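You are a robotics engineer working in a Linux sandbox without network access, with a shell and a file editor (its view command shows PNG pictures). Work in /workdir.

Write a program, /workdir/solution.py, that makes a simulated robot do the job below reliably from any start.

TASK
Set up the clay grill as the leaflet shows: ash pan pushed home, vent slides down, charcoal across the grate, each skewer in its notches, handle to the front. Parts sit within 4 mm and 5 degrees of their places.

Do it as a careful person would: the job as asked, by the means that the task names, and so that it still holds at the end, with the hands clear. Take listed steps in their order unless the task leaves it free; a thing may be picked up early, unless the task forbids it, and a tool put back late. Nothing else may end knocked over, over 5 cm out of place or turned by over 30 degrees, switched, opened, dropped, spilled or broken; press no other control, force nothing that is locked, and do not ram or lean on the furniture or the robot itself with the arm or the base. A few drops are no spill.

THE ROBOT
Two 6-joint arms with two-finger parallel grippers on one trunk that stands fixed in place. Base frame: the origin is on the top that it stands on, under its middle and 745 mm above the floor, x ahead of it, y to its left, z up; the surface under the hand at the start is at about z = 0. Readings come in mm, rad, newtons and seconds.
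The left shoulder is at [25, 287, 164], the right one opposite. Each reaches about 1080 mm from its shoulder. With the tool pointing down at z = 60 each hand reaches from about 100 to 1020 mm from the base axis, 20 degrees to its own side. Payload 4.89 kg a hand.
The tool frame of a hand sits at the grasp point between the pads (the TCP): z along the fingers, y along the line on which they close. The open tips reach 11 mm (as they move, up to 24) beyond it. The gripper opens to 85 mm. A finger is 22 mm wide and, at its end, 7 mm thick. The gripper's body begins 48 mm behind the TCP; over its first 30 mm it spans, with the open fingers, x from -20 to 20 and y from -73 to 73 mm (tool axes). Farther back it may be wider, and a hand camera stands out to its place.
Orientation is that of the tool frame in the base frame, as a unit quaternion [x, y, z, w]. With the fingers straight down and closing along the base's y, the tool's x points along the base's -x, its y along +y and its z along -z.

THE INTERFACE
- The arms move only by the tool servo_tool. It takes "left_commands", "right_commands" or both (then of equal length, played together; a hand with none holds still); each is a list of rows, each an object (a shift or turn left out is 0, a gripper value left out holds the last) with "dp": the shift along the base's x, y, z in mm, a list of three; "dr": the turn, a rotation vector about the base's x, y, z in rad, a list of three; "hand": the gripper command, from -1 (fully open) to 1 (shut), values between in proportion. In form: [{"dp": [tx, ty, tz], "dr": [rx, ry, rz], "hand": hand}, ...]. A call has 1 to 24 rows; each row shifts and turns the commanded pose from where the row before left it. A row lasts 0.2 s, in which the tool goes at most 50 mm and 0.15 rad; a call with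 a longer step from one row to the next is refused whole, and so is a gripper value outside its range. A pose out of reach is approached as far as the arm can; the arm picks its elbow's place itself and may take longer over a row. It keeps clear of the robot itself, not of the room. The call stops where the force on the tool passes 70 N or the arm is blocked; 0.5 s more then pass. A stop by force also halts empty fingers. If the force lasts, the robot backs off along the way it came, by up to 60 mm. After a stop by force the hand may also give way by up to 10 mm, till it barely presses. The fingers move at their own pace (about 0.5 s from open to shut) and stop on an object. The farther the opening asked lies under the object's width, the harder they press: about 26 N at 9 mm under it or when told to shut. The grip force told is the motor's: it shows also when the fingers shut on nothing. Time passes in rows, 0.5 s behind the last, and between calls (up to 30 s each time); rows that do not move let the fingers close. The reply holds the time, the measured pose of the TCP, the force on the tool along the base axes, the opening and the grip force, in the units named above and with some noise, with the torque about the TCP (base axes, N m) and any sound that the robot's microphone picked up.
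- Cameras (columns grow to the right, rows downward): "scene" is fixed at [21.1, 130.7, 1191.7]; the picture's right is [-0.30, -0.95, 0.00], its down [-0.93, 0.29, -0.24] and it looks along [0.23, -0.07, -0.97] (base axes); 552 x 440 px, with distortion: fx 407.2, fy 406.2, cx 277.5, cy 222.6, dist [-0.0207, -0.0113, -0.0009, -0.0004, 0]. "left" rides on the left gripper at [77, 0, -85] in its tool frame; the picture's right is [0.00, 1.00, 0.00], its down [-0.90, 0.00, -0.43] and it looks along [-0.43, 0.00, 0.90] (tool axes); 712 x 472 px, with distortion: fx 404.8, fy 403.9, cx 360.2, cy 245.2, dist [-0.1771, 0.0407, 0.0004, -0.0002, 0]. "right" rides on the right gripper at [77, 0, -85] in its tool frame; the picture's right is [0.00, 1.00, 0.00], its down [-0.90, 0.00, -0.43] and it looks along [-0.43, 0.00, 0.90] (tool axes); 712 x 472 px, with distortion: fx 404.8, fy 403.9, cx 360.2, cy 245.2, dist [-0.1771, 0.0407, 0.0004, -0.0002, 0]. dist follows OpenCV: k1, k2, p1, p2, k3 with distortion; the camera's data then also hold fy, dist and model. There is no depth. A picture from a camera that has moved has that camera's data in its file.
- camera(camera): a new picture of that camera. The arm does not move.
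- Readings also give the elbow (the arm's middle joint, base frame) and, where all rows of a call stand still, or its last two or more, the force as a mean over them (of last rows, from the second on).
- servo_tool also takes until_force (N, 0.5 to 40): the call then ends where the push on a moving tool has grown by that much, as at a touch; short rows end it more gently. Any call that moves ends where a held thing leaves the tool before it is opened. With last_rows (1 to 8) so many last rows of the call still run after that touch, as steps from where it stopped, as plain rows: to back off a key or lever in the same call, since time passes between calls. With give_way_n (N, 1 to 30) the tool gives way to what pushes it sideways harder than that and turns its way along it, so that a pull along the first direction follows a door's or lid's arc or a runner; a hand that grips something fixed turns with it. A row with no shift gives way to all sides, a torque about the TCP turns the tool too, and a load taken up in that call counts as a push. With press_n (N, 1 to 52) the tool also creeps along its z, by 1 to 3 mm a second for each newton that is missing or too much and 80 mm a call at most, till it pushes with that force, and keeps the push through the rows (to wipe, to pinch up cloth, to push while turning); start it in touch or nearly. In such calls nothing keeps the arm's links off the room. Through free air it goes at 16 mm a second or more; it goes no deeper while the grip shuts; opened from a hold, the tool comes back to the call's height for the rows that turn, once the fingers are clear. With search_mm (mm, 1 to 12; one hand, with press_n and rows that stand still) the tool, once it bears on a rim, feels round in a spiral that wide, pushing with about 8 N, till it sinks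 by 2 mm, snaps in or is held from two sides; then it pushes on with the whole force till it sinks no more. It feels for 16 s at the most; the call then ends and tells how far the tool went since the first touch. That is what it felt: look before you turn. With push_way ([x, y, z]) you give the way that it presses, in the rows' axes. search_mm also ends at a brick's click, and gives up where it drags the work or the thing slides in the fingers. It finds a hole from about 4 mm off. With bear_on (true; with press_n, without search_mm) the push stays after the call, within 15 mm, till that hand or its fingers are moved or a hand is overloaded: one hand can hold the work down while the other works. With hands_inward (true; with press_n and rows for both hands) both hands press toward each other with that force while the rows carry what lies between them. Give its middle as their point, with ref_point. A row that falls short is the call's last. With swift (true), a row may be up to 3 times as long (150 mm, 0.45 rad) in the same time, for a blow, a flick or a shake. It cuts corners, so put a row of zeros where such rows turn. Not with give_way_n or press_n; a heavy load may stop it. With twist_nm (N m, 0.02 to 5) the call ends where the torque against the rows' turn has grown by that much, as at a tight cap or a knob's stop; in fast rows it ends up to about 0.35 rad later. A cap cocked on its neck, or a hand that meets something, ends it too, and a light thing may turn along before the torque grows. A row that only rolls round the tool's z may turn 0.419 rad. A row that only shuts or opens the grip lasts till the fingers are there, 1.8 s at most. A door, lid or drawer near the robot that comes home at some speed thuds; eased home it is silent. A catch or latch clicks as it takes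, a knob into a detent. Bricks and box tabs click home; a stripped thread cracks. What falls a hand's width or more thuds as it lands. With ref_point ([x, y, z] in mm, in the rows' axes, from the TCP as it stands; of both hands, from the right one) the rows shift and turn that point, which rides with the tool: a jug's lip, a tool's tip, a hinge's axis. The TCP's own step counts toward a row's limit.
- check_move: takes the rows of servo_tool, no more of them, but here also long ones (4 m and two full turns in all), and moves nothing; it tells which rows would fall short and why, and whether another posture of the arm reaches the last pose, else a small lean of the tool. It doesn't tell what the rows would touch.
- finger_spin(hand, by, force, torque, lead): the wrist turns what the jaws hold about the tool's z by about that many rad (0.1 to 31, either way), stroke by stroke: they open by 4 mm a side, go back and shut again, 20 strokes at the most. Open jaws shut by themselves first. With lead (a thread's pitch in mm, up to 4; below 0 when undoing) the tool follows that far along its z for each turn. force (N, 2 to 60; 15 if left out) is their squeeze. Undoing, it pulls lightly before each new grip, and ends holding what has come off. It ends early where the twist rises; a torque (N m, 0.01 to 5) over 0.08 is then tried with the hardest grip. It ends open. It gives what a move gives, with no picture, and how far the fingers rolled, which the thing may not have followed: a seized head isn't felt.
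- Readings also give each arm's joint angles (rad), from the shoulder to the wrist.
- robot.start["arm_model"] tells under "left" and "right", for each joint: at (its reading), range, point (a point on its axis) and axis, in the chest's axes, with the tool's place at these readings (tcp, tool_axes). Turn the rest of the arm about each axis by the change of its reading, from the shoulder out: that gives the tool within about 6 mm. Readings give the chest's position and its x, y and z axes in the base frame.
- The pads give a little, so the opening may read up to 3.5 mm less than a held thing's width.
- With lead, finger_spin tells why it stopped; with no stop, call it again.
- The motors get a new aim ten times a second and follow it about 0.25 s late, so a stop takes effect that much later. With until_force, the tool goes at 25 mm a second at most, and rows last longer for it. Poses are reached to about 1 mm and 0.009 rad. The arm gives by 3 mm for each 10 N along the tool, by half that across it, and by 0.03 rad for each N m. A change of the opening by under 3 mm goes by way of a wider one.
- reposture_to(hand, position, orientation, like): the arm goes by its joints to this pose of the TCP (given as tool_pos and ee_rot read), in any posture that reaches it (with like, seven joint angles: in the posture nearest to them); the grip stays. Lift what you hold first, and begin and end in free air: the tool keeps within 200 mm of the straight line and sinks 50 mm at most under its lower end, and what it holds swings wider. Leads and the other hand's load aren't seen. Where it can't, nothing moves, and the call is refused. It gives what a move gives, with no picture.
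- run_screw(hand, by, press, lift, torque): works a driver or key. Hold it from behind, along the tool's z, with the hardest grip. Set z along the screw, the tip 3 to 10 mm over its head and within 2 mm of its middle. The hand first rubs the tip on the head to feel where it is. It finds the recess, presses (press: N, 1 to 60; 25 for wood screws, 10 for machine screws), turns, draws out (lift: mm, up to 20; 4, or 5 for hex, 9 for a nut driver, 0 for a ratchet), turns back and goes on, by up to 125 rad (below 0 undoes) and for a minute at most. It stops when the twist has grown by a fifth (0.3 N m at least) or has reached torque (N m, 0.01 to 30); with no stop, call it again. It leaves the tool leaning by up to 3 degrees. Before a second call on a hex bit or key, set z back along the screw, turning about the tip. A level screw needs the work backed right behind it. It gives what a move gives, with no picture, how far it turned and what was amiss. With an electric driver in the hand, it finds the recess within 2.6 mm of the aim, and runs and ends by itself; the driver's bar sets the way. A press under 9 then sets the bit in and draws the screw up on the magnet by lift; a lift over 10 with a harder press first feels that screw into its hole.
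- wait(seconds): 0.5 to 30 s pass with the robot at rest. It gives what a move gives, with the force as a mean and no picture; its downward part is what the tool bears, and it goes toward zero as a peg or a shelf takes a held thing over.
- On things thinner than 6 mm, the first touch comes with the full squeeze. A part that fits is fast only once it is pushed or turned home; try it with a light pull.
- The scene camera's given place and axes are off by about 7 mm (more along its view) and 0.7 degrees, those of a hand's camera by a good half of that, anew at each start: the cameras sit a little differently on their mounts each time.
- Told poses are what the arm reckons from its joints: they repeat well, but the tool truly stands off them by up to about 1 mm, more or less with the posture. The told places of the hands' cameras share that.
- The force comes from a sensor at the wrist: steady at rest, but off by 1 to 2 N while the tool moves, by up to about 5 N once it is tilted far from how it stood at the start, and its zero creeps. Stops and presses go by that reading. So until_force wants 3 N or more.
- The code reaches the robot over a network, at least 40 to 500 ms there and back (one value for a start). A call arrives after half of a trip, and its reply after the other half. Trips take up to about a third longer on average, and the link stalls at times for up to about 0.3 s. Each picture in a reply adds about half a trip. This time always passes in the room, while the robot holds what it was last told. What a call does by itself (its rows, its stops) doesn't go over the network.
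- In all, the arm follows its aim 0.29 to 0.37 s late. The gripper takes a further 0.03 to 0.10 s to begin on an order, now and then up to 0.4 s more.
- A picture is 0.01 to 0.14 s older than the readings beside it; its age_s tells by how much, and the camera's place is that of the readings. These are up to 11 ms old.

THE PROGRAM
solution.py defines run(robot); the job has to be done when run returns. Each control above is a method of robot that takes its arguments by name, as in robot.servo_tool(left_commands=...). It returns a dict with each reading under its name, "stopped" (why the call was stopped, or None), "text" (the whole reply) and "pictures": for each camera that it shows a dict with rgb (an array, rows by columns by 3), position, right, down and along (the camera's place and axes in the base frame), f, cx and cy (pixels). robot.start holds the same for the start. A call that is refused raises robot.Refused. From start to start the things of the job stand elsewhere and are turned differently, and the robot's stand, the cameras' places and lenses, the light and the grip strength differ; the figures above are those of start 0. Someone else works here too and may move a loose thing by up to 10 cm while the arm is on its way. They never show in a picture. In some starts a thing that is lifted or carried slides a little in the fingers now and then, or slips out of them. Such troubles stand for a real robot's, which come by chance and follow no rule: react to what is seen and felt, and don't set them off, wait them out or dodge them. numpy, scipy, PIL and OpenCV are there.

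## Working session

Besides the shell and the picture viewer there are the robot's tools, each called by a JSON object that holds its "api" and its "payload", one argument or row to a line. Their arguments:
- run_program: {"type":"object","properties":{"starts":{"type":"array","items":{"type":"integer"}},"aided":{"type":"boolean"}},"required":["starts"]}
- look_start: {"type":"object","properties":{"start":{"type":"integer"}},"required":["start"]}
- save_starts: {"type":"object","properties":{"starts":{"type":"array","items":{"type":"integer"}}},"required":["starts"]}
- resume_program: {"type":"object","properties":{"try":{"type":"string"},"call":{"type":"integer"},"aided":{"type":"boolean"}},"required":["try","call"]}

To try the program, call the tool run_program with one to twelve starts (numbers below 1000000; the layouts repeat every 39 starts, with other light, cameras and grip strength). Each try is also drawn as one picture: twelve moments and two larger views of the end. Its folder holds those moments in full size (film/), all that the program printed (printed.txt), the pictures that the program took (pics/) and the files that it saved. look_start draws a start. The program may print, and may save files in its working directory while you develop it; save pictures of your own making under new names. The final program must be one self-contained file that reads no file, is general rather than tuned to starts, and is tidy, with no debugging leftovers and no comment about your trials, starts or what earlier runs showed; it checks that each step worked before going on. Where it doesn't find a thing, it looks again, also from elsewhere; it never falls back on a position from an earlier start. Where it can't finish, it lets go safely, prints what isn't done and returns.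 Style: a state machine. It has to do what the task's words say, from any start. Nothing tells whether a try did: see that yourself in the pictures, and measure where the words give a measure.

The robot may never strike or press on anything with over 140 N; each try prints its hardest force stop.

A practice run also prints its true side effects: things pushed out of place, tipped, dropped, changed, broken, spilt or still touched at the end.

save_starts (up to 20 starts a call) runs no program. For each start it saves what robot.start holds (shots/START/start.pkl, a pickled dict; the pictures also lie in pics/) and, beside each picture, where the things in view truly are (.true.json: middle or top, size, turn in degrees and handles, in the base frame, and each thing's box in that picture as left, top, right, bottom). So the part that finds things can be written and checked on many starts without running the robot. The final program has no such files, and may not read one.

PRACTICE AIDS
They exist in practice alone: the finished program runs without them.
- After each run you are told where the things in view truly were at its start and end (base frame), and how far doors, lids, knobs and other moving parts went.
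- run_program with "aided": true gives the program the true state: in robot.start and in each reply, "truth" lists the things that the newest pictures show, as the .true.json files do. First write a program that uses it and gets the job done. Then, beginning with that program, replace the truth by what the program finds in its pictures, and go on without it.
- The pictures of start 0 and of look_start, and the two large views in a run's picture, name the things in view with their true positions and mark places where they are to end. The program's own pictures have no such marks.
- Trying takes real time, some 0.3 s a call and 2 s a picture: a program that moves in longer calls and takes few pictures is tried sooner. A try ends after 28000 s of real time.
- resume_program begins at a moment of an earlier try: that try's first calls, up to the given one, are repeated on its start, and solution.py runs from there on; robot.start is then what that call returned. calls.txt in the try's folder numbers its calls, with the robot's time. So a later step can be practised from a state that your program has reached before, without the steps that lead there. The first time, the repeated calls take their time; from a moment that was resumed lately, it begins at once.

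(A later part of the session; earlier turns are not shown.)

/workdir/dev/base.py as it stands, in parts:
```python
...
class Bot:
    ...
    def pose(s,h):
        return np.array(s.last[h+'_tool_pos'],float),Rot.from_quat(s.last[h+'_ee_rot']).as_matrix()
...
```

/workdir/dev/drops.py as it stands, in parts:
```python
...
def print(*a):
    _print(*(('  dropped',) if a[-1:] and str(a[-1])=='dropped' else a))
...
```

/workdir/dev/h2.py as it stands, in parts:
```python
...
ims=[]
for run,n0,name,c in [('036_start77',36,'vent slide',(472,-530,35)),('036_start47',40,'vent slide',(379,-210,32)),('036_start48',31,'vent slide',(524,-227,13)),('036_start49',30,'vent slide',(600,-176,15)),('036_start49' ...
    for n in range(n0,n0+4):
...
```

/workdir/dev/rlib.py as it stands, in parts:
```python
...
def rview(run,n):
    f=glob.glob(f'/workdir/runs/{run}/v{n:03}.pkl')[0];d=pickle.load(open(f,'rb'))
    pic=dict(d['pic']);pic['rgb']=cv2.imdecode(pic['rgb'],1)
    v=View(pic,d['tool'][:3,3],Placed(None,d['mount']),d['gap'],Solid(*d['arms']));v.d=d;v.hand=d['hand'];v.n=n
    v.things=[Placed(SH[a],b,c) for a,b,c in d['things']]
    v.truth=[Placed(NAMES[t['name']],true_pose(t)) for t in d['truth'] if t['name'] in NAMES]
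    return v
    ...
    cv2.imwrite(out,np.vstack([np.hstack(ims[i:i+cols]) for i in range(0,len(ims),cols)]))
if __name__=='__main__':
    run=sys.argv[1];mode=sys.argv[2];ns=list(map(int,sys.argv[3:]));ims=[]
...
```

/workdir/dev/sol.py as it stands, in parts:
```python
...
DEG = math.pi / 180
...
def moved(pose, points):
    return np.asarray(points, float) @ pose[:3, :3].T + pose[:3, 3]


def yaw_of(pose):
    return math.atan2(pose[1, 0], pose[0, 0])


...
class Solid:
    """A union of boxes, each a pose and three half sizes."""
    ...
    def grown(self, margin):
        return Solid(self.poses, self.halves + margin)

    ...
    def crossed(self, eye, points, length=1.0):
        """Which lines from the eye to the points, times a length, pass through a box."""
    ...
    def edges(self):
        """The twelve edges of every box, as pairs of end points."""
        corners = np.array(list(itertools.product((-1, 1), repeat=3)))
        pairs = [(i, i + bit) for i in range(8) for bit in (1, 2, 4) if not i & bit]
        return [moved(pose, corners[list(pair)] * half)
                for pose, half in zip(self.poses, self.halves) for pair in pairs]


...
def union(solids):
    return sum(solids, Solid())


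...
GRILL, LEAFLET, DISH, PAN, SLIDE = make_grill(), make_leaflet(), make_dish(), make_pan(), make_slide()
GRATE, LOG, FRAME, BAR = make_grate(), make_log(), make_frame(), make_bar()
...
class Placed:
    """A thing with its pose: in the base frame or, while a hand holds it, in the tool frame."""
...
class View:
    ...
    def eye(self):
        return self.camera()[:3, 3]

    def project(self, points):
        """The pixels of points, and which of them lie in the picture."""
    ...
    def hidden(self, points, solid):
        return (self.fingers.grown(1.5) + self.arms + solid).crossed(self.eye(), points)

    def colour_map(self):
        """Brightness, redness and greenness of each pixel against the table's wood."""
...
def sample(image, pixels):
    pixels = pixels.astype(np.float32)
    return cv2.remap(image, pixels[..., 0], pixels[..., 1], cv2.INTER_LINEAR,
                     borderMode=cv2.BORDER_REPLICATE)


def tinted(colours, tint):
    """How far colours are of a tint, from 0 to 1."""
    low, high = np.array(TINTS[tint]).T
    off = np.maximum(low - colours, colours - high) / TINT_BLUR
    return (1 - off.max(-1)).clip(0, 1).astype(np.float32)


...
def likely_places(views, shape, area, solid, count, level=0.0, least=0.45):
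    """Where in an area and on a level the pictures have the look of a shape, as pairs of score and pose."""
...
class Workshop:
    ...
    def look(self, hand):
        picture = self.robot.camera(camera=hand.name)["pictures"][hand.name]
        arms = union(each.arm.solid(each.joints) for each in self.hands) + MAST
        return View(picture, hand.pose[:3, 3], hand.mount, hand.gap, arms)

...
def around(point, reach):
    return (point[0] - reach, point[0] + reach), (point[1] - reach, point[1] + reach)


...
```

View /workdir/dev/a.png

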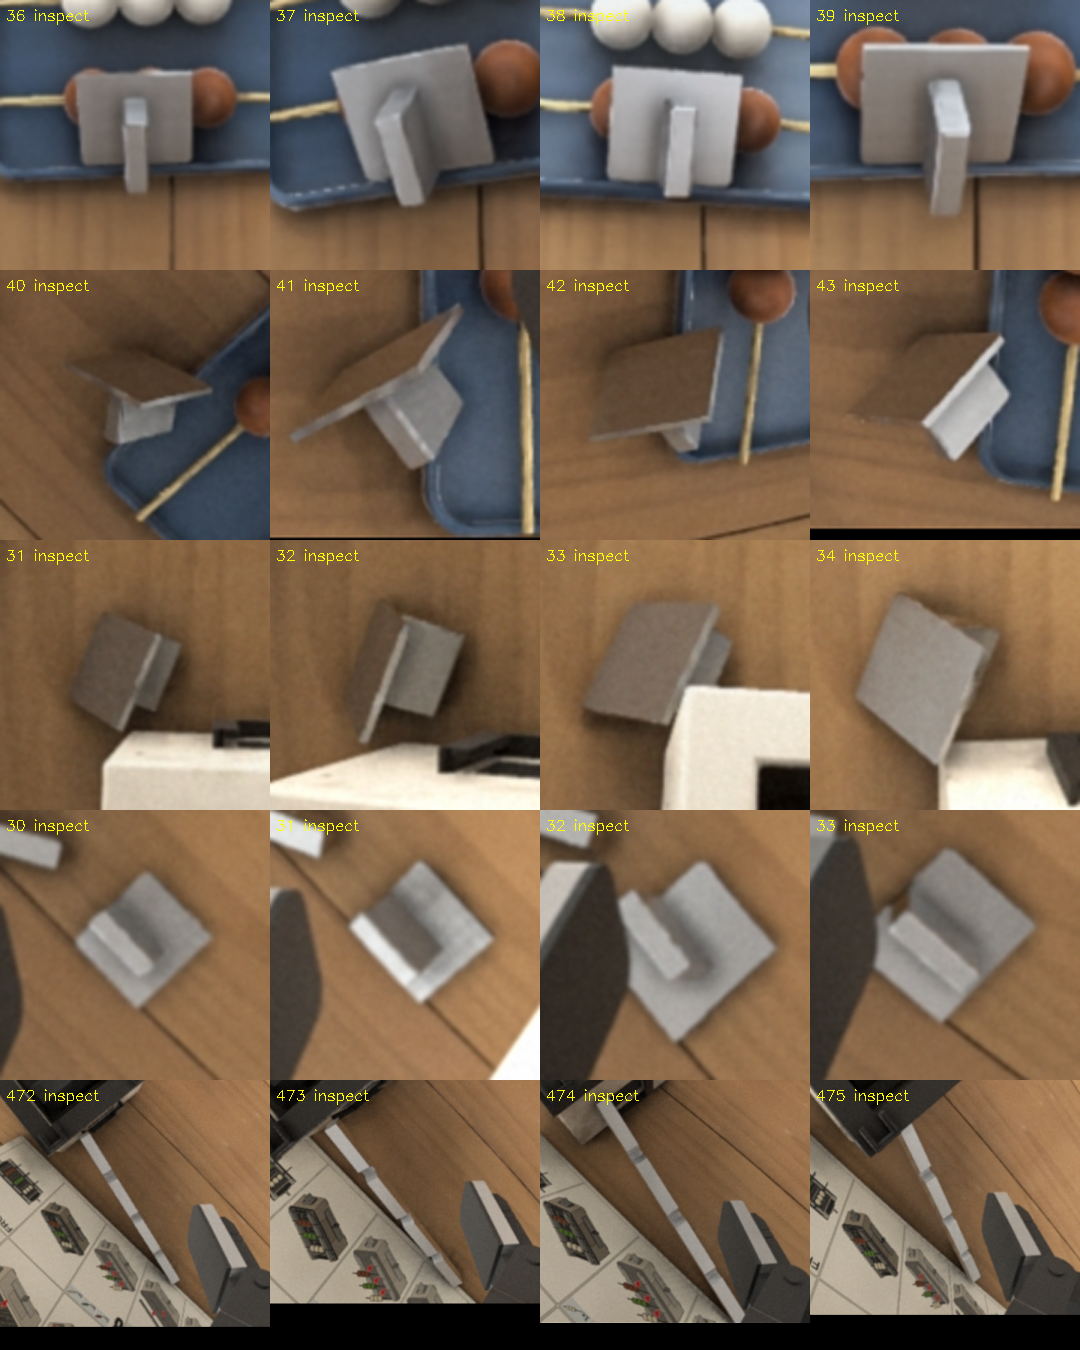

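```bash
cd /workdir/dev; cat > h3.py <<'E'
from rlib import *
CASES=[('036_start77',36,SLIDE,(472,-530,35)),('036_start47',40,SLIDE,(379,-210,32)),('036_start48',31,SLIDE,(524,-227,13)),('036_start49',30,SLIDE,(600,-176,15)),
('036_start49',472,BAR,(561,245,43)),('035_start39',67,BAR,(581,-132,6)),('036_start77',422,BAR,(544,-111,6)),('034_start43',115,LOG,(464,84,82)),('036_start77',181,LOG,(344,-535,26)),('036_start48',122,GRATE,(305,51,25))]
def load(i):
    run,n0,shape,c=CASES[i];V=[rview(run,n) for n in range(n0,n0+4)];th=V[-1].things
    solid=union(x.solid() for x in th if x.shape is not DISH);bed=union(x.solid() for x in th if x.shape is not LEAFLET)
    lead=Placed(shape,V[-1].d['lead'][1]);return V,shape,np.array(c,float),solid,bed,lead,th
def mid(t):
    e=np.array(t.shape.solid.edges()).reshape(-1,3);e=moved(t.pose,(e.min(0)+e.max(0))/2);return e
if __name__=='__main__':
  for i in range(len(CASES)):
    V,shape,c,solid,bed,lead,th=load(i);area=around(lead.pose[:3,3],220)
    print(i,shape.name,'lead',(mid(lead)-c).round())
    for level in (-15,0,64,118):
        print('   ',level,[(round(s,2),*(mid(Placed(shape,p))-c)[:2].round().astype(int).tolist(),round(yaw_of(p)/DEG)) for s,p in likely_places(V,shape,area,solid,3,level,0.1)])
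E
export OMP_NUM_THREADS=1 OPENBLAS_NUM_THREADS=1; python3 h3.py
```

```text
0 vent slide lead [ -3. 128. 131.]
    -15 [(0.61, 154, 25, -101), (0.56, -4, 6, 82), (0.56, 136, -84, -88)]
    0 [(0.61, 149, 25, -101), (0.6, -157, 147, -101), (0.56, 137, -44, 76)]
    64 [(0.58, 13, -3, -32), (0.57, 109, -42, -95), (0.57, -13, 273, -88)]
    118 [(0.59, 53, 156, 88), (0.58, 4, 147, 0), (0.57, -44, 255, 0)]
1 vent slide lead [133.  59. 134.]
    -15 [(0.62, 285, -131, 101), (0.61, 246, 78, -76), (0.58, -7, -3, -152)]
    0 [(0.61, 279, -125, 101), (0.61, 243, 81, -76), (0.56, -6, 0, -152)]
    64 [(0.6, 62, -57, -171), (0.58, 42, -14, -25), (0.56, 27, 109, 177)]
    118 [(0.56, 32, 100, 13), (0.52, 126, 130, -177), (0.5, 42, 205, 0)]
2 vent slide lead [-35. -19. 101.]
    -15 [(0.62, 73, 171, 88), (0.61, 82, -87, 82), (0.56, 100, 12, -95)]
    0 [(0.61, 78, -89, 76), (0.57, 99, 22, -101), (0.56, 91, -27, -101)]
    64 [(0.6, 16, -35, -107), (0.58, -99, 78, 95), (0.55, 66, -87, 76)]
    118 [(0.53, 9, -36, 114), (0.5, -65, -5, -95), (0.49, -9, 43, 171)]
3 vent slide lead [-127.    6.  151.]
    -15 [(0.57, 3, -67, 120), (0.55, 36, -127, 120), (0.55, 63, -176, 120)]
    0 [(0.64, -219, -8, 171), (0.55, 28, -121, 120), (0.55, 55, -170, 120)]
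    64 [(0.68, -23, 40, 0), (0.66, -32, -23, -101), (0.61, -11, -35, -57)]
    118 [(0.59, -35, -34, 38), (0.58, -156, 86, 82), (0.57, -74, 68, 177)]
4 notched bar lead [-18. -88. 112.]
    -15 [(0.75, 196, -180, 0), (0.75, 162, -180, 0), (0.67, -10, -24, 76)]
    0 [(0.76, 8, 36, 74), (0.71, 0, 8, 74), (0.7, 200, -180, 0)]
    64 [(0.66, 4, 2, 76), (0.61, -2, -22, 76), (0.58, 82, -58, 90)]
    118 [(0.64, 42, -78, 90), (0.62, 42, -52, 90), (0.59, 42, -104, 90)]
5 notched bar lead [-108.   47.  149.]
    -15 [(0.93, 2, -3, 65), (0.81, 12, 19, 65), (0.81, -8, -25, 65)]
    0 [(0.93, 0, -1, 65), (0.82, 10, 21, 65), (0.82, -10, -23, 65)]
    64 [(0.55, -12, 3, 72), (0.53, -38, -69, 65), (0.51, -4, 27, 72)]
    118 [(0.43, -10, 9, 65), (0.43, -20, -13, 65), (0.42, -44, -65, 65)]
6 notched bar lead [-44. -38. 148.]
    -15 [(0.95, 0, 0, 108), (0.84, -8, 24, 108), (0.82, 8, -24, 108)]
    0 [(0.93, 0, 0, 108), (0.81, 8, -24, 108), (0.81, -8, 24, 108)]
    64 [(0.67, 2, -6, 104), (0.59, 8, -30, 104), (0.58, -4, 18, 104)]
    118 [(0.58, 42, 28, 90), (0.52, 42, 2, 90), (0.5, 42, 54, 90)]
7 log lead [ 2. 13.  0.]
    -15 [(0.17, 22, 180, 94), (0.17, -41, 180, 78), (0.16, -62, 207, 0)]
    0 [(0.54, -5, 171, 102), (0.48, 25, 180, 94), (0.47, -71, 231, 0)]
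    64 [(0.53, 1, -138, 94), (0.52, -8, 24, 94), (0.46, 25, 162, 110)]
    118 [(0.7, 7, -123, 94), (0.55, 22, 15, 0), (0.54, -2, 33, 102)]
8 log lead [ 37.   4. 125.]
    -15 [(0.93, 6, 0, 39), (0.57, -12, 18, 39), (0.5, 24, -18, 47)]
    0 [(0.86, 3, 0, 47), (0.51, -12, 21, 31), (0.51, 15, -21, 31)]
    64 [(0.69, 12, -18, 55), (0.64, -87, 36, 16), (0.61, -9, -3, 47)]
    118 [(0.7, -117, -216, 86), (0.66, 42, -216, 86), (0.6, 72, -216, 86)]
9 grate lead [ 60. -30. 117.]
    -15 [(0.59, 2, 8, 111), (0.47, 11, -16, 111), (0.46, -10, 38, 105)]
    0 [(0.62, 2, 2, 111), (0.46, -7, 26, 111), (0.46, 11, -22, 111)]
    64 [(0.66, 8, -7, 108), (0.54, -1, 17, 108), (0.48, 14, -31, 105)]
    118 [(0.41, 23, -13, 98), (0.38, 11, -34, 111), (0.34, -10, -22, 128)]
```

```bash
cd /workdir/dev; cat > h4.py <<'E'
from h3 import *
def strays(views, tint, area, solid, count, height=18.0):
    spots = np.dstack(np.meshgrid(*(np.arange(*span, 4.0) for span in area), [height]))
    points, total, seen = spots.reshape(-1, 3), 0, 0
    for view in views:
        pixels, free = view.project(points)
        free &= ~(view.hidden(points, Solid()) | solid.grown(2).crossed(view.eye(), points, 1.2))
        shares = tinted(sample(view.colour_map(), pixels.reshape(*spots.shape[:2], 2)), tint)
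        total, seen = total + shares * free.reshape(shares.shape), seen + free.reshape(shares.shape)
    score = cv2.GaussianBlur(total / (seen + 1), (0, 0), 2.5)
    peaks = (score == cv2.dilate(score, np.ones((13, 13)))) & (score > 0.05)
    o=np.argsort(-score[peaks])[:count]
    return spots[peaks][o],score[peaks][o],score
if __name__=='__main__':
  ims=[]
  for i in range(len(CASES)):
    V,shape,c,solid,bed,lead,th=load(i);area=around(lead.pose[:3,3],220);t0=time.time()
    S,s,im=strays(V,shape.look[2][0][0],area,solid,5)
    print(i,shape.name,[(round(float(b),2),*(a-c)[:2].round().astype(int).tolist()) for a,b in zip(S,s)],round(time.time()-t0,1))
E
export OMP_NUM_THREADS=1 OPENBLAS_NUM_THREADS=1; python3 h4.py
```

```text
0 vent slide [(0.38, 1, 4), (0.27, -59, 0), (0.22, -67, -48), (0.21, 57, 0), (0.2, 61, -44)] 0.1
1 vent slide [(0.43, -11, -9), (0.16, 133, -77), (0.15, 129, -21), (0.14, 137, -125), (0.1, 73, -121)] 0.1
2 vent slide [(0.5, -3, -3), (0.35, -139, -239), (0.31, -123, -183), (0.28, -83, -179), (0.27, -23, -191)] 0.1
3 vent slide [(0.75, -7, 2), (0.19, -187, -114), (0.19, -79, -62), (0.18, -71, -214), (0.18, -231, -214)] 0.1
4 notched bar [(0.37, 102, -188), (0.37, 18, 76), (0.33, 198, -220), (0.24, 190, -308)] 0.1
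5 notched bar [(0.46, 12, 31), (0.46, 36, 83), (0.44, -40, -85), (0.42, -16, -33), (0.39, -184, -173)] 0.1
6 notched bar [(0.46, -28, 86), (0.46, 8, -26), (0.45, -12, 34), (0.43, 28, -90), (0.05, 148, -122)] 0.1
7 log [] 0.1
8 log [(0.77, -3, 4), (0.4, 105, -48), (0.28, 113, 4), (0.27, 185, -48), (0.17, 69, -144)] 0.1
9 grate [(0.64, 52, -62), (0.64, -32, 18), (0.63, 0, 90), (0.62, -44, 62), (0.62, 4, -78)] 0.1
```

```bash
cd /workdir; wc -l dev/src/*.py; cat dev/build.sh; cat dev/h3.py; cat dev/h4.py
```

```text
   199 dev/src/10_geometry.py
   189 dev/src/20_shapes.py
   151 dev/src/30_arm.py
   238 dev/src/40_hand.py
   413 dev/src/50_vision.py
   174 dev/src/60_workshop.py
   323 dev/src/62_plan.py
   510 dev/src/70_job.py
  2197 total
#!/bin/bash
# usage: build.sh [extra files]  -> solution.py (and dev/sol.py for offline import)
cd /workdir
cat dev/src/*.py > dev/sol.py
cat dev/src/*.py "$@" > solution.py
python3 -m py_compile solution.py
from rlib import *
CASES=[('036_start77',36,SLIDE,(472,-530,35)),('036_start47',40,SLIDE,(379,-210,32)),('036_start48',31,SLIDE,(524,-227,13)),('036_start49',30,SLIDE,(600,-176,15)),
('036_start49',472,BAR,(561,245,43)),('035_start39',67,BAR,(581,-132,6)),('036_start77',422,BAR,(544,-111,6)),('034_start43',115,LOG,(464,84,82)),('036_start77',181,LOG,(344,-535,26)),('036_start48',122,GRATE,(305,51,25))]
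def load(i):
    run,n0,shape,c=CASES[i];V=[rview(run,n) for n in range(n0,n0+4)];th=V[-1].things
    solid=union(x.solid() for x in th if x.shape is not DISH);bed=union(x.solid() for x in th if x.shape is not LEAFLET)
    lead=Placed(shape,V[-1].d['lead'][1]);return V,shape,np.array(c,float),solid,bed,lead,th
def mid(t):
    e=np.array(t.shape.solid.edges()).reshape(-1,3);e=moved(t.pose,(e.min(0)+e.max(0))/2);return e
if __name__=='__main__':
  for i in range(len(CASES)):
    V,shape,c,solid,bed,lead,th=load(i);area=around(lead.pose[:3,3],220)
    print(i,shape.name,'lead',(mid(lead)-c).round())
    for level in (-15,0,64,118):
        print('   ',level,[(round(s,2),*(mid(Placed(shape,p))-c)[:2].round().astype(int).tolist(),round(yaw_of(p)/DEG)) for s,p in likely_places(V,shape,area,solid,3,level,0.1)])
from h3 import *
def strays(views, tint, area, solid, count, height=18.0):
    spots = np.dstack(np.meshgrid(*(np.arange(*span, 4.0) for span in area), [height]))
    points, total, seen = spots.reshape(-1, 3), 0, 0
    for view in views:
        pixels, free = view.project(points)
        free &= ~(view.hidden(points, Solid()) | solid.grown(2).crossed(view.eye(), points, 1.2))
        shares = tinted(sample(view.colour_map(), pixels.reshape(*spots.shape[:2], 2)), tint)
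        total, seen = total + shares * free.reshape(shares.shape), seen + free.reshape(shares.shape)
    score = cv2.GaussianBlur(total / (seen + 1), (0, 0), 2.5)
    peaks = (score == cv2.dilate(score, np.ones((13, 13)))) & (score > 0.05)
    o=np.argsort(-score[peaks])[:count]
    return spots[peaks][o],score[peaks][o],score
if __name__=='__main__':
  ims=[]
  for i in range(len(CASES)):
    V,shape,c,solid,bed,lead,th=load(i);area=around(lead.pose[:3,3],220);t0=time.time()
    S,s,im=strays(V,shape.look[2][0][0],area,solid,5)
    print(i,shape.name,[(round(float(b),2),*(a-c)[:2].round().astype(int).tolist()) for a,b in zip(S,s)],round(time.time()-t0,1))
```

```bash
cd /workdir; cat dev/src/10_geometry.py dev/src/20_shapes.py
```

```text
"""Sets up the clay grill as its leaflet shows.

The hand cameras survey the table, and each part is found by fitting its outline to the
pictures. A state machine then takes the leaflet's steps in order. For each part it plans a
grip that clears the room, looks again, grips, measures the part in the hand, seats it by
touch and checks the result. Lengths are in mm, angles in rad and poses are 4 x 4 matrices.
"""
import functools
import itertools
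import math
from collections import Counter, namedtuple

import cv2
import numpy as np
from scipy.linalg import block_diag, eigh
from scipy.ndimage import maximum_filter1d, uniform_filter1d
from scipy.optimize import linprog
from scipy.spatial.transform import Rotation

# ------------------------------------------------------------------------------- geometry

X, Y, Z = np.eye(3)
DEG = math.pi / 180
inverse = np.linalg.inv


def shift(x=0.0, y=0.0, z=0.0):
    pose = np.eye(4)
    pose[:3, 3] = x, y, z
    return pose


def turn(axis, angle):
    pose = np.eye(4)
    pose[:3, :3] = cv2.Rodrigues(np.asarray(axis, float) * angle)[0]
    return pose


def standing(x, y, yaw, z=0.0):
    return shift(x, y, z) @ turn(Z, yaw)


def nudge(step):
    """The pose for a step of three shifts and a rotation vector."""
    return shift(*step[:3]) @ turn(step[3:6], 1.0)


def moved(pose, points):
    return np.asarray(points, float) @ pose[:3, :3].T + pose[:3, 3]


def yaw_of(pose):
    return math.atan2(pose[1, 0], pose[0, 0])


def wrapped(angle):
    return (angle + math.pi) % (2 * math.pi) - math.pi


def difference(start, end):
    """The shift and the rotation vector that lead from one pose to another, in base axes."""
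    spin = Rotation.from_matrix(end[:3, :3] @ start[:3, :3].T).as_rotvec()
    return end[:3, 3] - start[:3, 3], spin


def apart(first, second):
    """The distance and the angle between two poses."""
    return tuple(float(np.linalg.norm(part)) for part in difference(first, second))


def between(start, end, share):
    step, spin = difference(start, end)
    pose = turn(spin, share) @ start
    pose[:3, 3] = start[:3, 3] + share * step
    return pose


def unit(vectors):
    return vectors / np.maximum(np.linalg.norm(vectors, axis=-1, keepdims=True), 1e-9)


def beads(start, end, radius, count):
    """Balls (x, y, z, radius) strung evenly along a line."""
    share = np.linspace(0, 1, count)[:, None]
    return np.c_[(1 - share) * start + share * end, np.full(count, float(radius))]


def moved_balls(pose, balls):
    return np.c_[moved(pose, balls[:, :3]), balls[:, 3]]


def ball_gap(first, second):
    """The least distance between two sets of balls."""
    a, b = first[:, :3], second[:, :3]
    square = (a * a).sum(1)[:, None] + (b * b).sum(1) - 2 * a @ b.T
    return float((np.sqrt(square.clip(0)) - first[:, 3:] - second[:, 3]).min())


class Solid:
    """A union of boxes, each a pose and three half sizes."""

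    def __init__(self, poses=(), halves=()):
        self.poses = np.array(poses, float).reshape(-1, 4, 4)
        self.halves = np.array(halves, float).reshape(-1, 3)

    def __add__(self, other):
        return Solid(np.r_[self.poses, other.poses], np.r_[self.halves, other.halves])

    def at(self, pose):
        return Solid(pose @ self.poses, self.halves)

    def grown(self, margin):
        return Solid(self.poses, self.halves + margin)

    def distances(self, points):
        """From each box to each point; below zero inside."""
        local = (points - self.poses[:, None, :3, 3]) @ self.poses[:, :3, :3]
        over = np.abs(local) - self.halves[:, None]
        return np.sqrt((over.clip(0) ** 2).sum(2)) + over.max(2).clip(None, 0)

    def distance(self, points):
        return self.distances(points).min(0, initial=np.inf)

    def near(self, balls, reach):
        """Those of the boxes that may be within a reach of a set of balls."""
        low, high = (balls[:, :3] - balls[:, 3:]).min(0), (balls[:, :3] + balls[:, 3:]).max(0)
        extent = (np.abs(self.poses[:, :3, :3]) @ self.halves[:, :, None])[:, :, 0] + reach
        near = ((self.poses[:, :3, 3] + extent > low) & (self.poses[:, :3, 3] - extent < high)).all(1)
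        return Solid(self.poses[near], self.halves[near])

    def gap(self, balls, enough=40.0):
        """The least distance to a set of balls, as far as it is under what is enough."""
        return float((self.near(balls, enough).distance(balls[:, :3]) - balls[:, 3]).min(initial=enough))

    def heights(self, points):
        """How high the solid stands at the spot of each point; zero beside it."""
        top = np.zeros(len(points))
        for pose, half in zip(self.poses, self.halves):
            origin = (points * (1, 1, 0) - pose[:3, 3]) @ pose[:3, :3]
            first, second = ((end - origin) / (pose[2, :3] + 1e-9) for end in (-half, half))
            low, high = np.minimum(first, second).max(1), np.maximum(first, second).min(1)
            top = np.maximum(top, high * (low < high))
        return top

    def crossed(self, eye, points, length=1.0):
        """Which lines from the eye to the points, times a length, pass through a box."""
        rays = (points - eye).T
        hit = np.zeros(len(points), bool)
        for pose, half in zip(self.poses, self.halves):
            origin = (eye - pose[:3, 3]) @ pose[:3, :3]
            scale = 1 / (pose[:3, :3].T @ rays + 1e-9)
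            first, second = (-half - origin)[:, None] * scale, (half - origin)[:, None] * scale
            enter = np.minimum(first, second).max(0).clip(0)
            hit |= enter < np.maximum(first, second).min(0).clip(None, length)
        return hit

    def skin(self, spacing):
        """Points all over the outside."""
        points = [np.zeros((0, 3))]
        for pose, half in zip(self.poses, self.halves):
            ticks = [np.linspace(-h, h, math.ceil(2 * h / spacing) + 1) for h in half]
            points.append(moved(pose, list(itertools.product(*ticks))))
        points = np.vstack(points)
        return points[self.distance(points) > -0.1]

    def edges(self):
        """The twelve edges of every box, as pairs of end points."""
        corners = np.array(list(itertools.product((-1, 1), repeat=3)))
        pairs = [(i, i + bit) for i in range(8) for bit in (1, 2, 4) if not i & bit]
        return [moved(pose, corners[list(pair)] * half)
                for pose, half in zip(self.poses, self.halves) for pair in pairs]


def box(x, y, z):
    """A box from its three ranges; a single number stands for a range about zero."""
    spans = np.array([(-s, s) if np.isscalar(s) else sorted(s) for s in (x, y, z)], float)
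    return Solid([shift(*spans.mean(1))], [(spans[:, 1] - spans[:, 0]) / 2])


def union(solids):
    return sum(solids, Solid())


def doubled(solid):
    """A solid together with its copy half a turn about z."""
    return solid + solid.at(turn(Z, math.pi))


def beam(start, end, half_width, half_depth=None, across=X):
    """A box laid along a line."""
    start, end = np.asarray(start, float), np.asarray(end, float)
    along = unit(end - start)
    side = np.cross(along, across)
    side = unit(side if np.linalg.norm(side) > 0.1 else np.cross(along, Y))
    pose = shift(*(start + end) / 2)
    pose[:3, :3] = np.c_[np.cross(side, along), side, along]
    return Solid([pose], [(half_width, half_depth or half_width, np.linalg.norm(end - start) / 2)])




# --------------------------------------------------------------------------- the things' shapes

# Ranges of brightness, redness and greenness, as logarithms and against the table's wood.
TINTS = {
    "white": ((0.45, 9), (-0.8, -0.35), (-0.15, 0.1)),
    "paper": ((-0.2, 0.8), (-0.7, -0.3), (-0.15, 0.1)),
    "steel": ((-0.3, 0.8), (-0.8, -0.42), (-0.15, 0.1)),
    "iron": ((-0.7, -0.05), (-0.8, -0.33), (-0.15, 0.1)),
    "black": ((-9, -0.55), (-1.0, -0.22), (-0.2, 0.1)),
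    "blue": ((-0.8, 0.5), (-9, -0.85), (-0.2, 0.1)),
    "green": ((-0.3, 9), (-0.6, 0.0), (0.19, 9)),
    "brown": ((-0.7, 0.3), (0.19, 9), (-0.3, 0.0)),
    "red": ((-9, 9), (0.1, 9), (-9, -0.2)),
    "wood": ((-0.55, 0.4), (-0.15, 0.15), (-0.08, 0.08)),
}
TINT_BLUR = np.array([0.2, 0.15, 0.08])


def loop(points):
    return list(zip(points, points[1:] + points[:1]))


def tops(solid):
    """The edges round the top faces of a solid's boxes."""
    return [edge for i, edge in enumerate(solid.edges()) if i % 12 in (3, 4, 7, 10)]


def marks(edges, spacing, weight=1.0, radius=0.0, outline_only=False):
    """Rows of point, direction, length stood for, weight, signed radius and the outline flag."""
    rows = []
    for start, end in np.array(edges, float).reshape(-1, 2, 3):
        length = np.linalg.norm(end - start)
        count = max(1, round(length / spacing) - 1)
        rows += [[*(start + (end - start) * (i + 1) / (count + 1)), *unit(end - start),
                  length / (count + 1), weight, radius, outline_only] for i in range(count)]
    return np.array(rows).reshape(-1, 10)


def rod_marks(start, end, radius, spacing):
    return np.vstack([marks([(start, end)], spacing, radius=side * radius) for side in (-1, 1)])


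def ball_marks(centre, radius):
    return np.array([[*centre, math.sin(a), math.cos(a), 0, 3, 1, side * radius, False]
                     for a in np.linspace(-1, 1, 9) for side in (-1, 1)])


class Shape:
    """A kind of thing: its bulk, the edges that pictures show of it and its look from above.

    The look is a height, the size of a chart's cell and a list of patches: tint, weight, boxes.
    """

    def __init__(self, name, solid, look, creases=(), outline=1.0, spacing=4.0, extra=(),
                 height=0.0, symmetry=1):
        self.name, self.solid, self.look, self.height = name, solid, look, height
        self.turns = [turn(Z, 2 * math.pi * i / symmetry) for i in range(symmetry)]
        rows = [marks(creases, spacing), *extra]
        if outline:
            rows.append(marks(solid.edges(), spacing, outline, outline_only=True))
        self.marks = np.vstack(rows)
        self.core = solid.grown(-0.4)
        self.balls = np.pad(solid.skin(11.0), ((0, 0), (0, 1)))
        self.radius = np.linalg.norm(self.balls[:, :2], axis=1).max()

    def skin(self):
        """Like the balls, but so dense that a skewer's stick can't pass between them."""
        return np.pad(self.solid.skin(4.0), ((0, 0), (0, 1)))

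    def edges_seen(self, eye):
        """The rows of the marks that an eye sees, with round things brought to their outline."""
        rows = self.marks.copy()
        aside = unit(np.cross(rows[:, 3:6], rows[:, :3] - eye))
        rows[:, :3] += rows[:, 8:9] * aside
        keep = (rows[:, 8] != 0) | ~self.core.crossed(eye, rows[:, :3])
        unsure = keep & (rows[:, 9] > 0)
        left, right = (self.solid.crossed(eye, rows[unsure, :3] + side * aside[unsure], 9.0)
                       for side in (-0.3, 0.3))
        keep[unsure] = left != right
        return rows[keep]


def ring(outer_x, outer_y, inner_x, inner_y, z):
    return doubled(box(outer_x, (inner_y, outer_y), z) + box((inner_x, outer_x), inner_y, z))


def make_grill():
    walls = ring(125, 67.5, 107, 49.5, (12, 115))
    inside = box(107, 49.5, (12, 26)) + doubled(box((77, 107), 49.5, (26, 58)))
    rails = doubled(union(box((125, 133), y, (26.5, top)) for y, top in ((20, 30), ((20, 30), 70), ((-30, -20), 70))))
    rim = marks(tops(box(125, 67.5, (0, 115))), 4, outline_only=True)
    look = 115, 4, [("white", 0.7, ring(125, 67.5, 107, 49.5, 1)), ("black", 0.3, box(100, 42, 1))]
    return Shape("grill", walls + inside + rails, look, tops(box(106.6, 49.3, (0, 114))), outline=0,
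                 extra=[rim], symmetry=2)


def make_leaflet():
    foot, top, back = (0, -96.5, 0), (0, 96.5, 265), (0, 96.5, 0)
    solid = beam(foot, top, 210, 1) + beam(foot, back, 210, 1) + beam(top, back, 210, 1)
    corners, beside = (box(x, (-96.5, -60), 1) + box(-x, (-96.5, -60), 1)
                       for x in np.array([(170, 210), (220, 250)]))
    look = 12, 5, [("paper", 0.6, box(210, (-96.5, -70), 1)), ("paper", 0.3, corners),
                   ("wood", 0.4, box(210, (-118, -104), 1)), ("wood", 0.3, beside)]
    sheet = loop([(-210, -96.5, 1.5), (210, -96.5, 1.5), (210, 94.5, 264), (-210, 94.5, 264)])
    borders = [((x, -96.5, 1.5), (x, 94.5, 264)) for x in (-199, 199)]
    return Shape("leaflet", solid, look, sheet + borders, outline=0, spacing=6)


def make_dish():
    solid = box(80, 90, (0, 5)) + ring(82.5, 92.5, 77, 87, (0, 11))
    sides = [edge for sign in (-1, 1) for edge in (((82.5 * sign, -78, 10), (82.5 * sign, 78, 10)),
                                                  ((-68, 92.5 * sign, 10), (68, 92.5 * sign, 10)))]
    return Shape("dish", solid, (8, 4, [("blue", 1, box(80, 90, 1))]), sides, outline=0, symmetry=2)


def make_pan():
    tray, front = box(75, (-43, 72), (0, 16)), box(80, (-45.8, -42.8), (0, 30))
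    tab = box(3.8, (-71.7, -45.8), (5, 27))
    walls = [box((72, 75), (-43, 72), (0, 16)), box((-75, -72), (-43, 72), (0, 16)),
             box(75, (69, 72), (0, 16)), box(75, (-43, 72), (0, 3))]
    rim = [edge for x, y in ((75, 72), (72, 69))
           for edge in loop([(-x, -43, 16), (-x, y, 16), (x, y, 16), (x, -43, 16)])[:3]]
    look = 16, 3, [("steel", 0.85, tray), ("black", 0.15, tab)]
    return Shape("ash pan", union(walls) + front + tab, look, rim + tops(front), outline=0.4, spacing=3)


def make_slide():
    plate, tab = box((-15, -12), 25, (0, 44)), box((-12, 15), 5, (0, 33))
    look = 36, 1.5, [("steel", 1, tab + box((-15.5, -11.5), 25, 1))]
    return Shape("vent slide", plate + tab, look, tops(plate + tab), outline=0.35, spacing=2)


def make_grate():
    plate, ribs = box(105, 48, (0, 6)), doubled(box((31, 35), 25, (6, 22)))
    slots = union(box((x - 2.6, x + 2.6), 33.5, (0, 6)) for x in (-88, -66, -44, -16, 0, 16, 44, 66, 88))
    return Shape("grate", plate + ribs, (6, 3, [("iron", 1, plate)]), tops(slots), symmetry=2)


def make_log():
    solid = union(box(10.3, 42, 17.8).at(turn(Y, i * math.pi / 3)) for i in range(3))
    ends = [[(20.6 * math.cos(a), y, 20.6 * math.sin(a)) for a in np.arange(6) * math.pi / 3] for y in (-42, 42)]
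    edges = marks([*loop(ends[0]), *loop(ends[1]), *zip(*ends)], 3, outline_only=True)
    look = 20, 3, [("black", 1, box(20, 42, 1))]
    return Shape("log", solid, look, outline=0, extra=[edges], height=17.8, symmetry=2)


def make_frame():
    plate = ring(129, 71.5, 107, 49.5, (12, 16))
    skirt = ring(129, 71.5, 126.5, 69, (0, 12))
    pockets = union(box((108, 127), (y - 9.6, y + 9.6), (16, 25)) for y in (-55, 55))
    look = 12, 3, [("black", 1, plate)]
    return Shape("rim frame", plate + skirt + doubled(pockets), look, symmetry=2)


def make_bar():
    ticks = -123, -72.7, -59.3, -6.7, 6.7, 59.3, 72.7, 123
    teeth = union(box(ticks[i:i + 2], 6, (9, 16)) for i in range(0, 8, 2))
    look = 16, 2, [("steel", 1, box(123, 6, 1))]
    return Shape("notched bar", box(123, 6, (0, 9)) + teeth, look, tops(teeth), outline=0.3,
                 spacing=2.5, symmetry=2)


def make_skewer(name, tint, radius, beaded):
    food = box(radius, 39, radius)
    rows = [rod_marks((0, -105, 0), (0, -41, 0), 2, 3), rod_marks((0, 41, 0), (0, 64, 0), 2, 3),
            marks([((-2, -105, 0), (2, -105, 0))], 1)]
    if beaded:
        rows += [ball_marks((0, y, 0), radius) for y in (-26, 0, 26)]
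        plan = union(box(*sizes, 1).at(shift(y=y)) for y in (-26, 0, 26) for sizes in ((12, 6), (7, 12)))
    else:
        rows += [marks([((-6, side * y, z), (6, side * y, z))], 2, radius=side * bend)
                 for side in (-1, 1) for y, z, bend in ((36.5, 8, 2.5), (13, 10, 0))]
        rows.append(rod_marks((0, -39, 0), (0, 39, 0), radius, 3))
        plan = food
    solid = food.grown([-1, 0, -1]) + box(2, (-105, 72), 2)
    return Shape(name + " skewer", solid, (radius + 4, 2, [(tint, 1, plan)]), outline=0, extra=rows,
                 height=radius)


GRILL, LEAFLET, DISH, PAN, SLIDE = make_grill(), make_leaflet(), make_dish(), make_pan(), make_slide()
GRATE, LOG, FRAME, BAR = make_grate(), make_log(), make_frame(), make_bar()
DUMPLING = make_skewer("dumpling", "white", 13, True)
LEEK = make_skewer("leek", "green", 11, False)
MEATBALL = make_skewer("meatball", "brown", 13, True)
SKEWERS = DUMPLING, LEEK, MEATBALL
SEAL = np.array([41, -67.5, 79])
```

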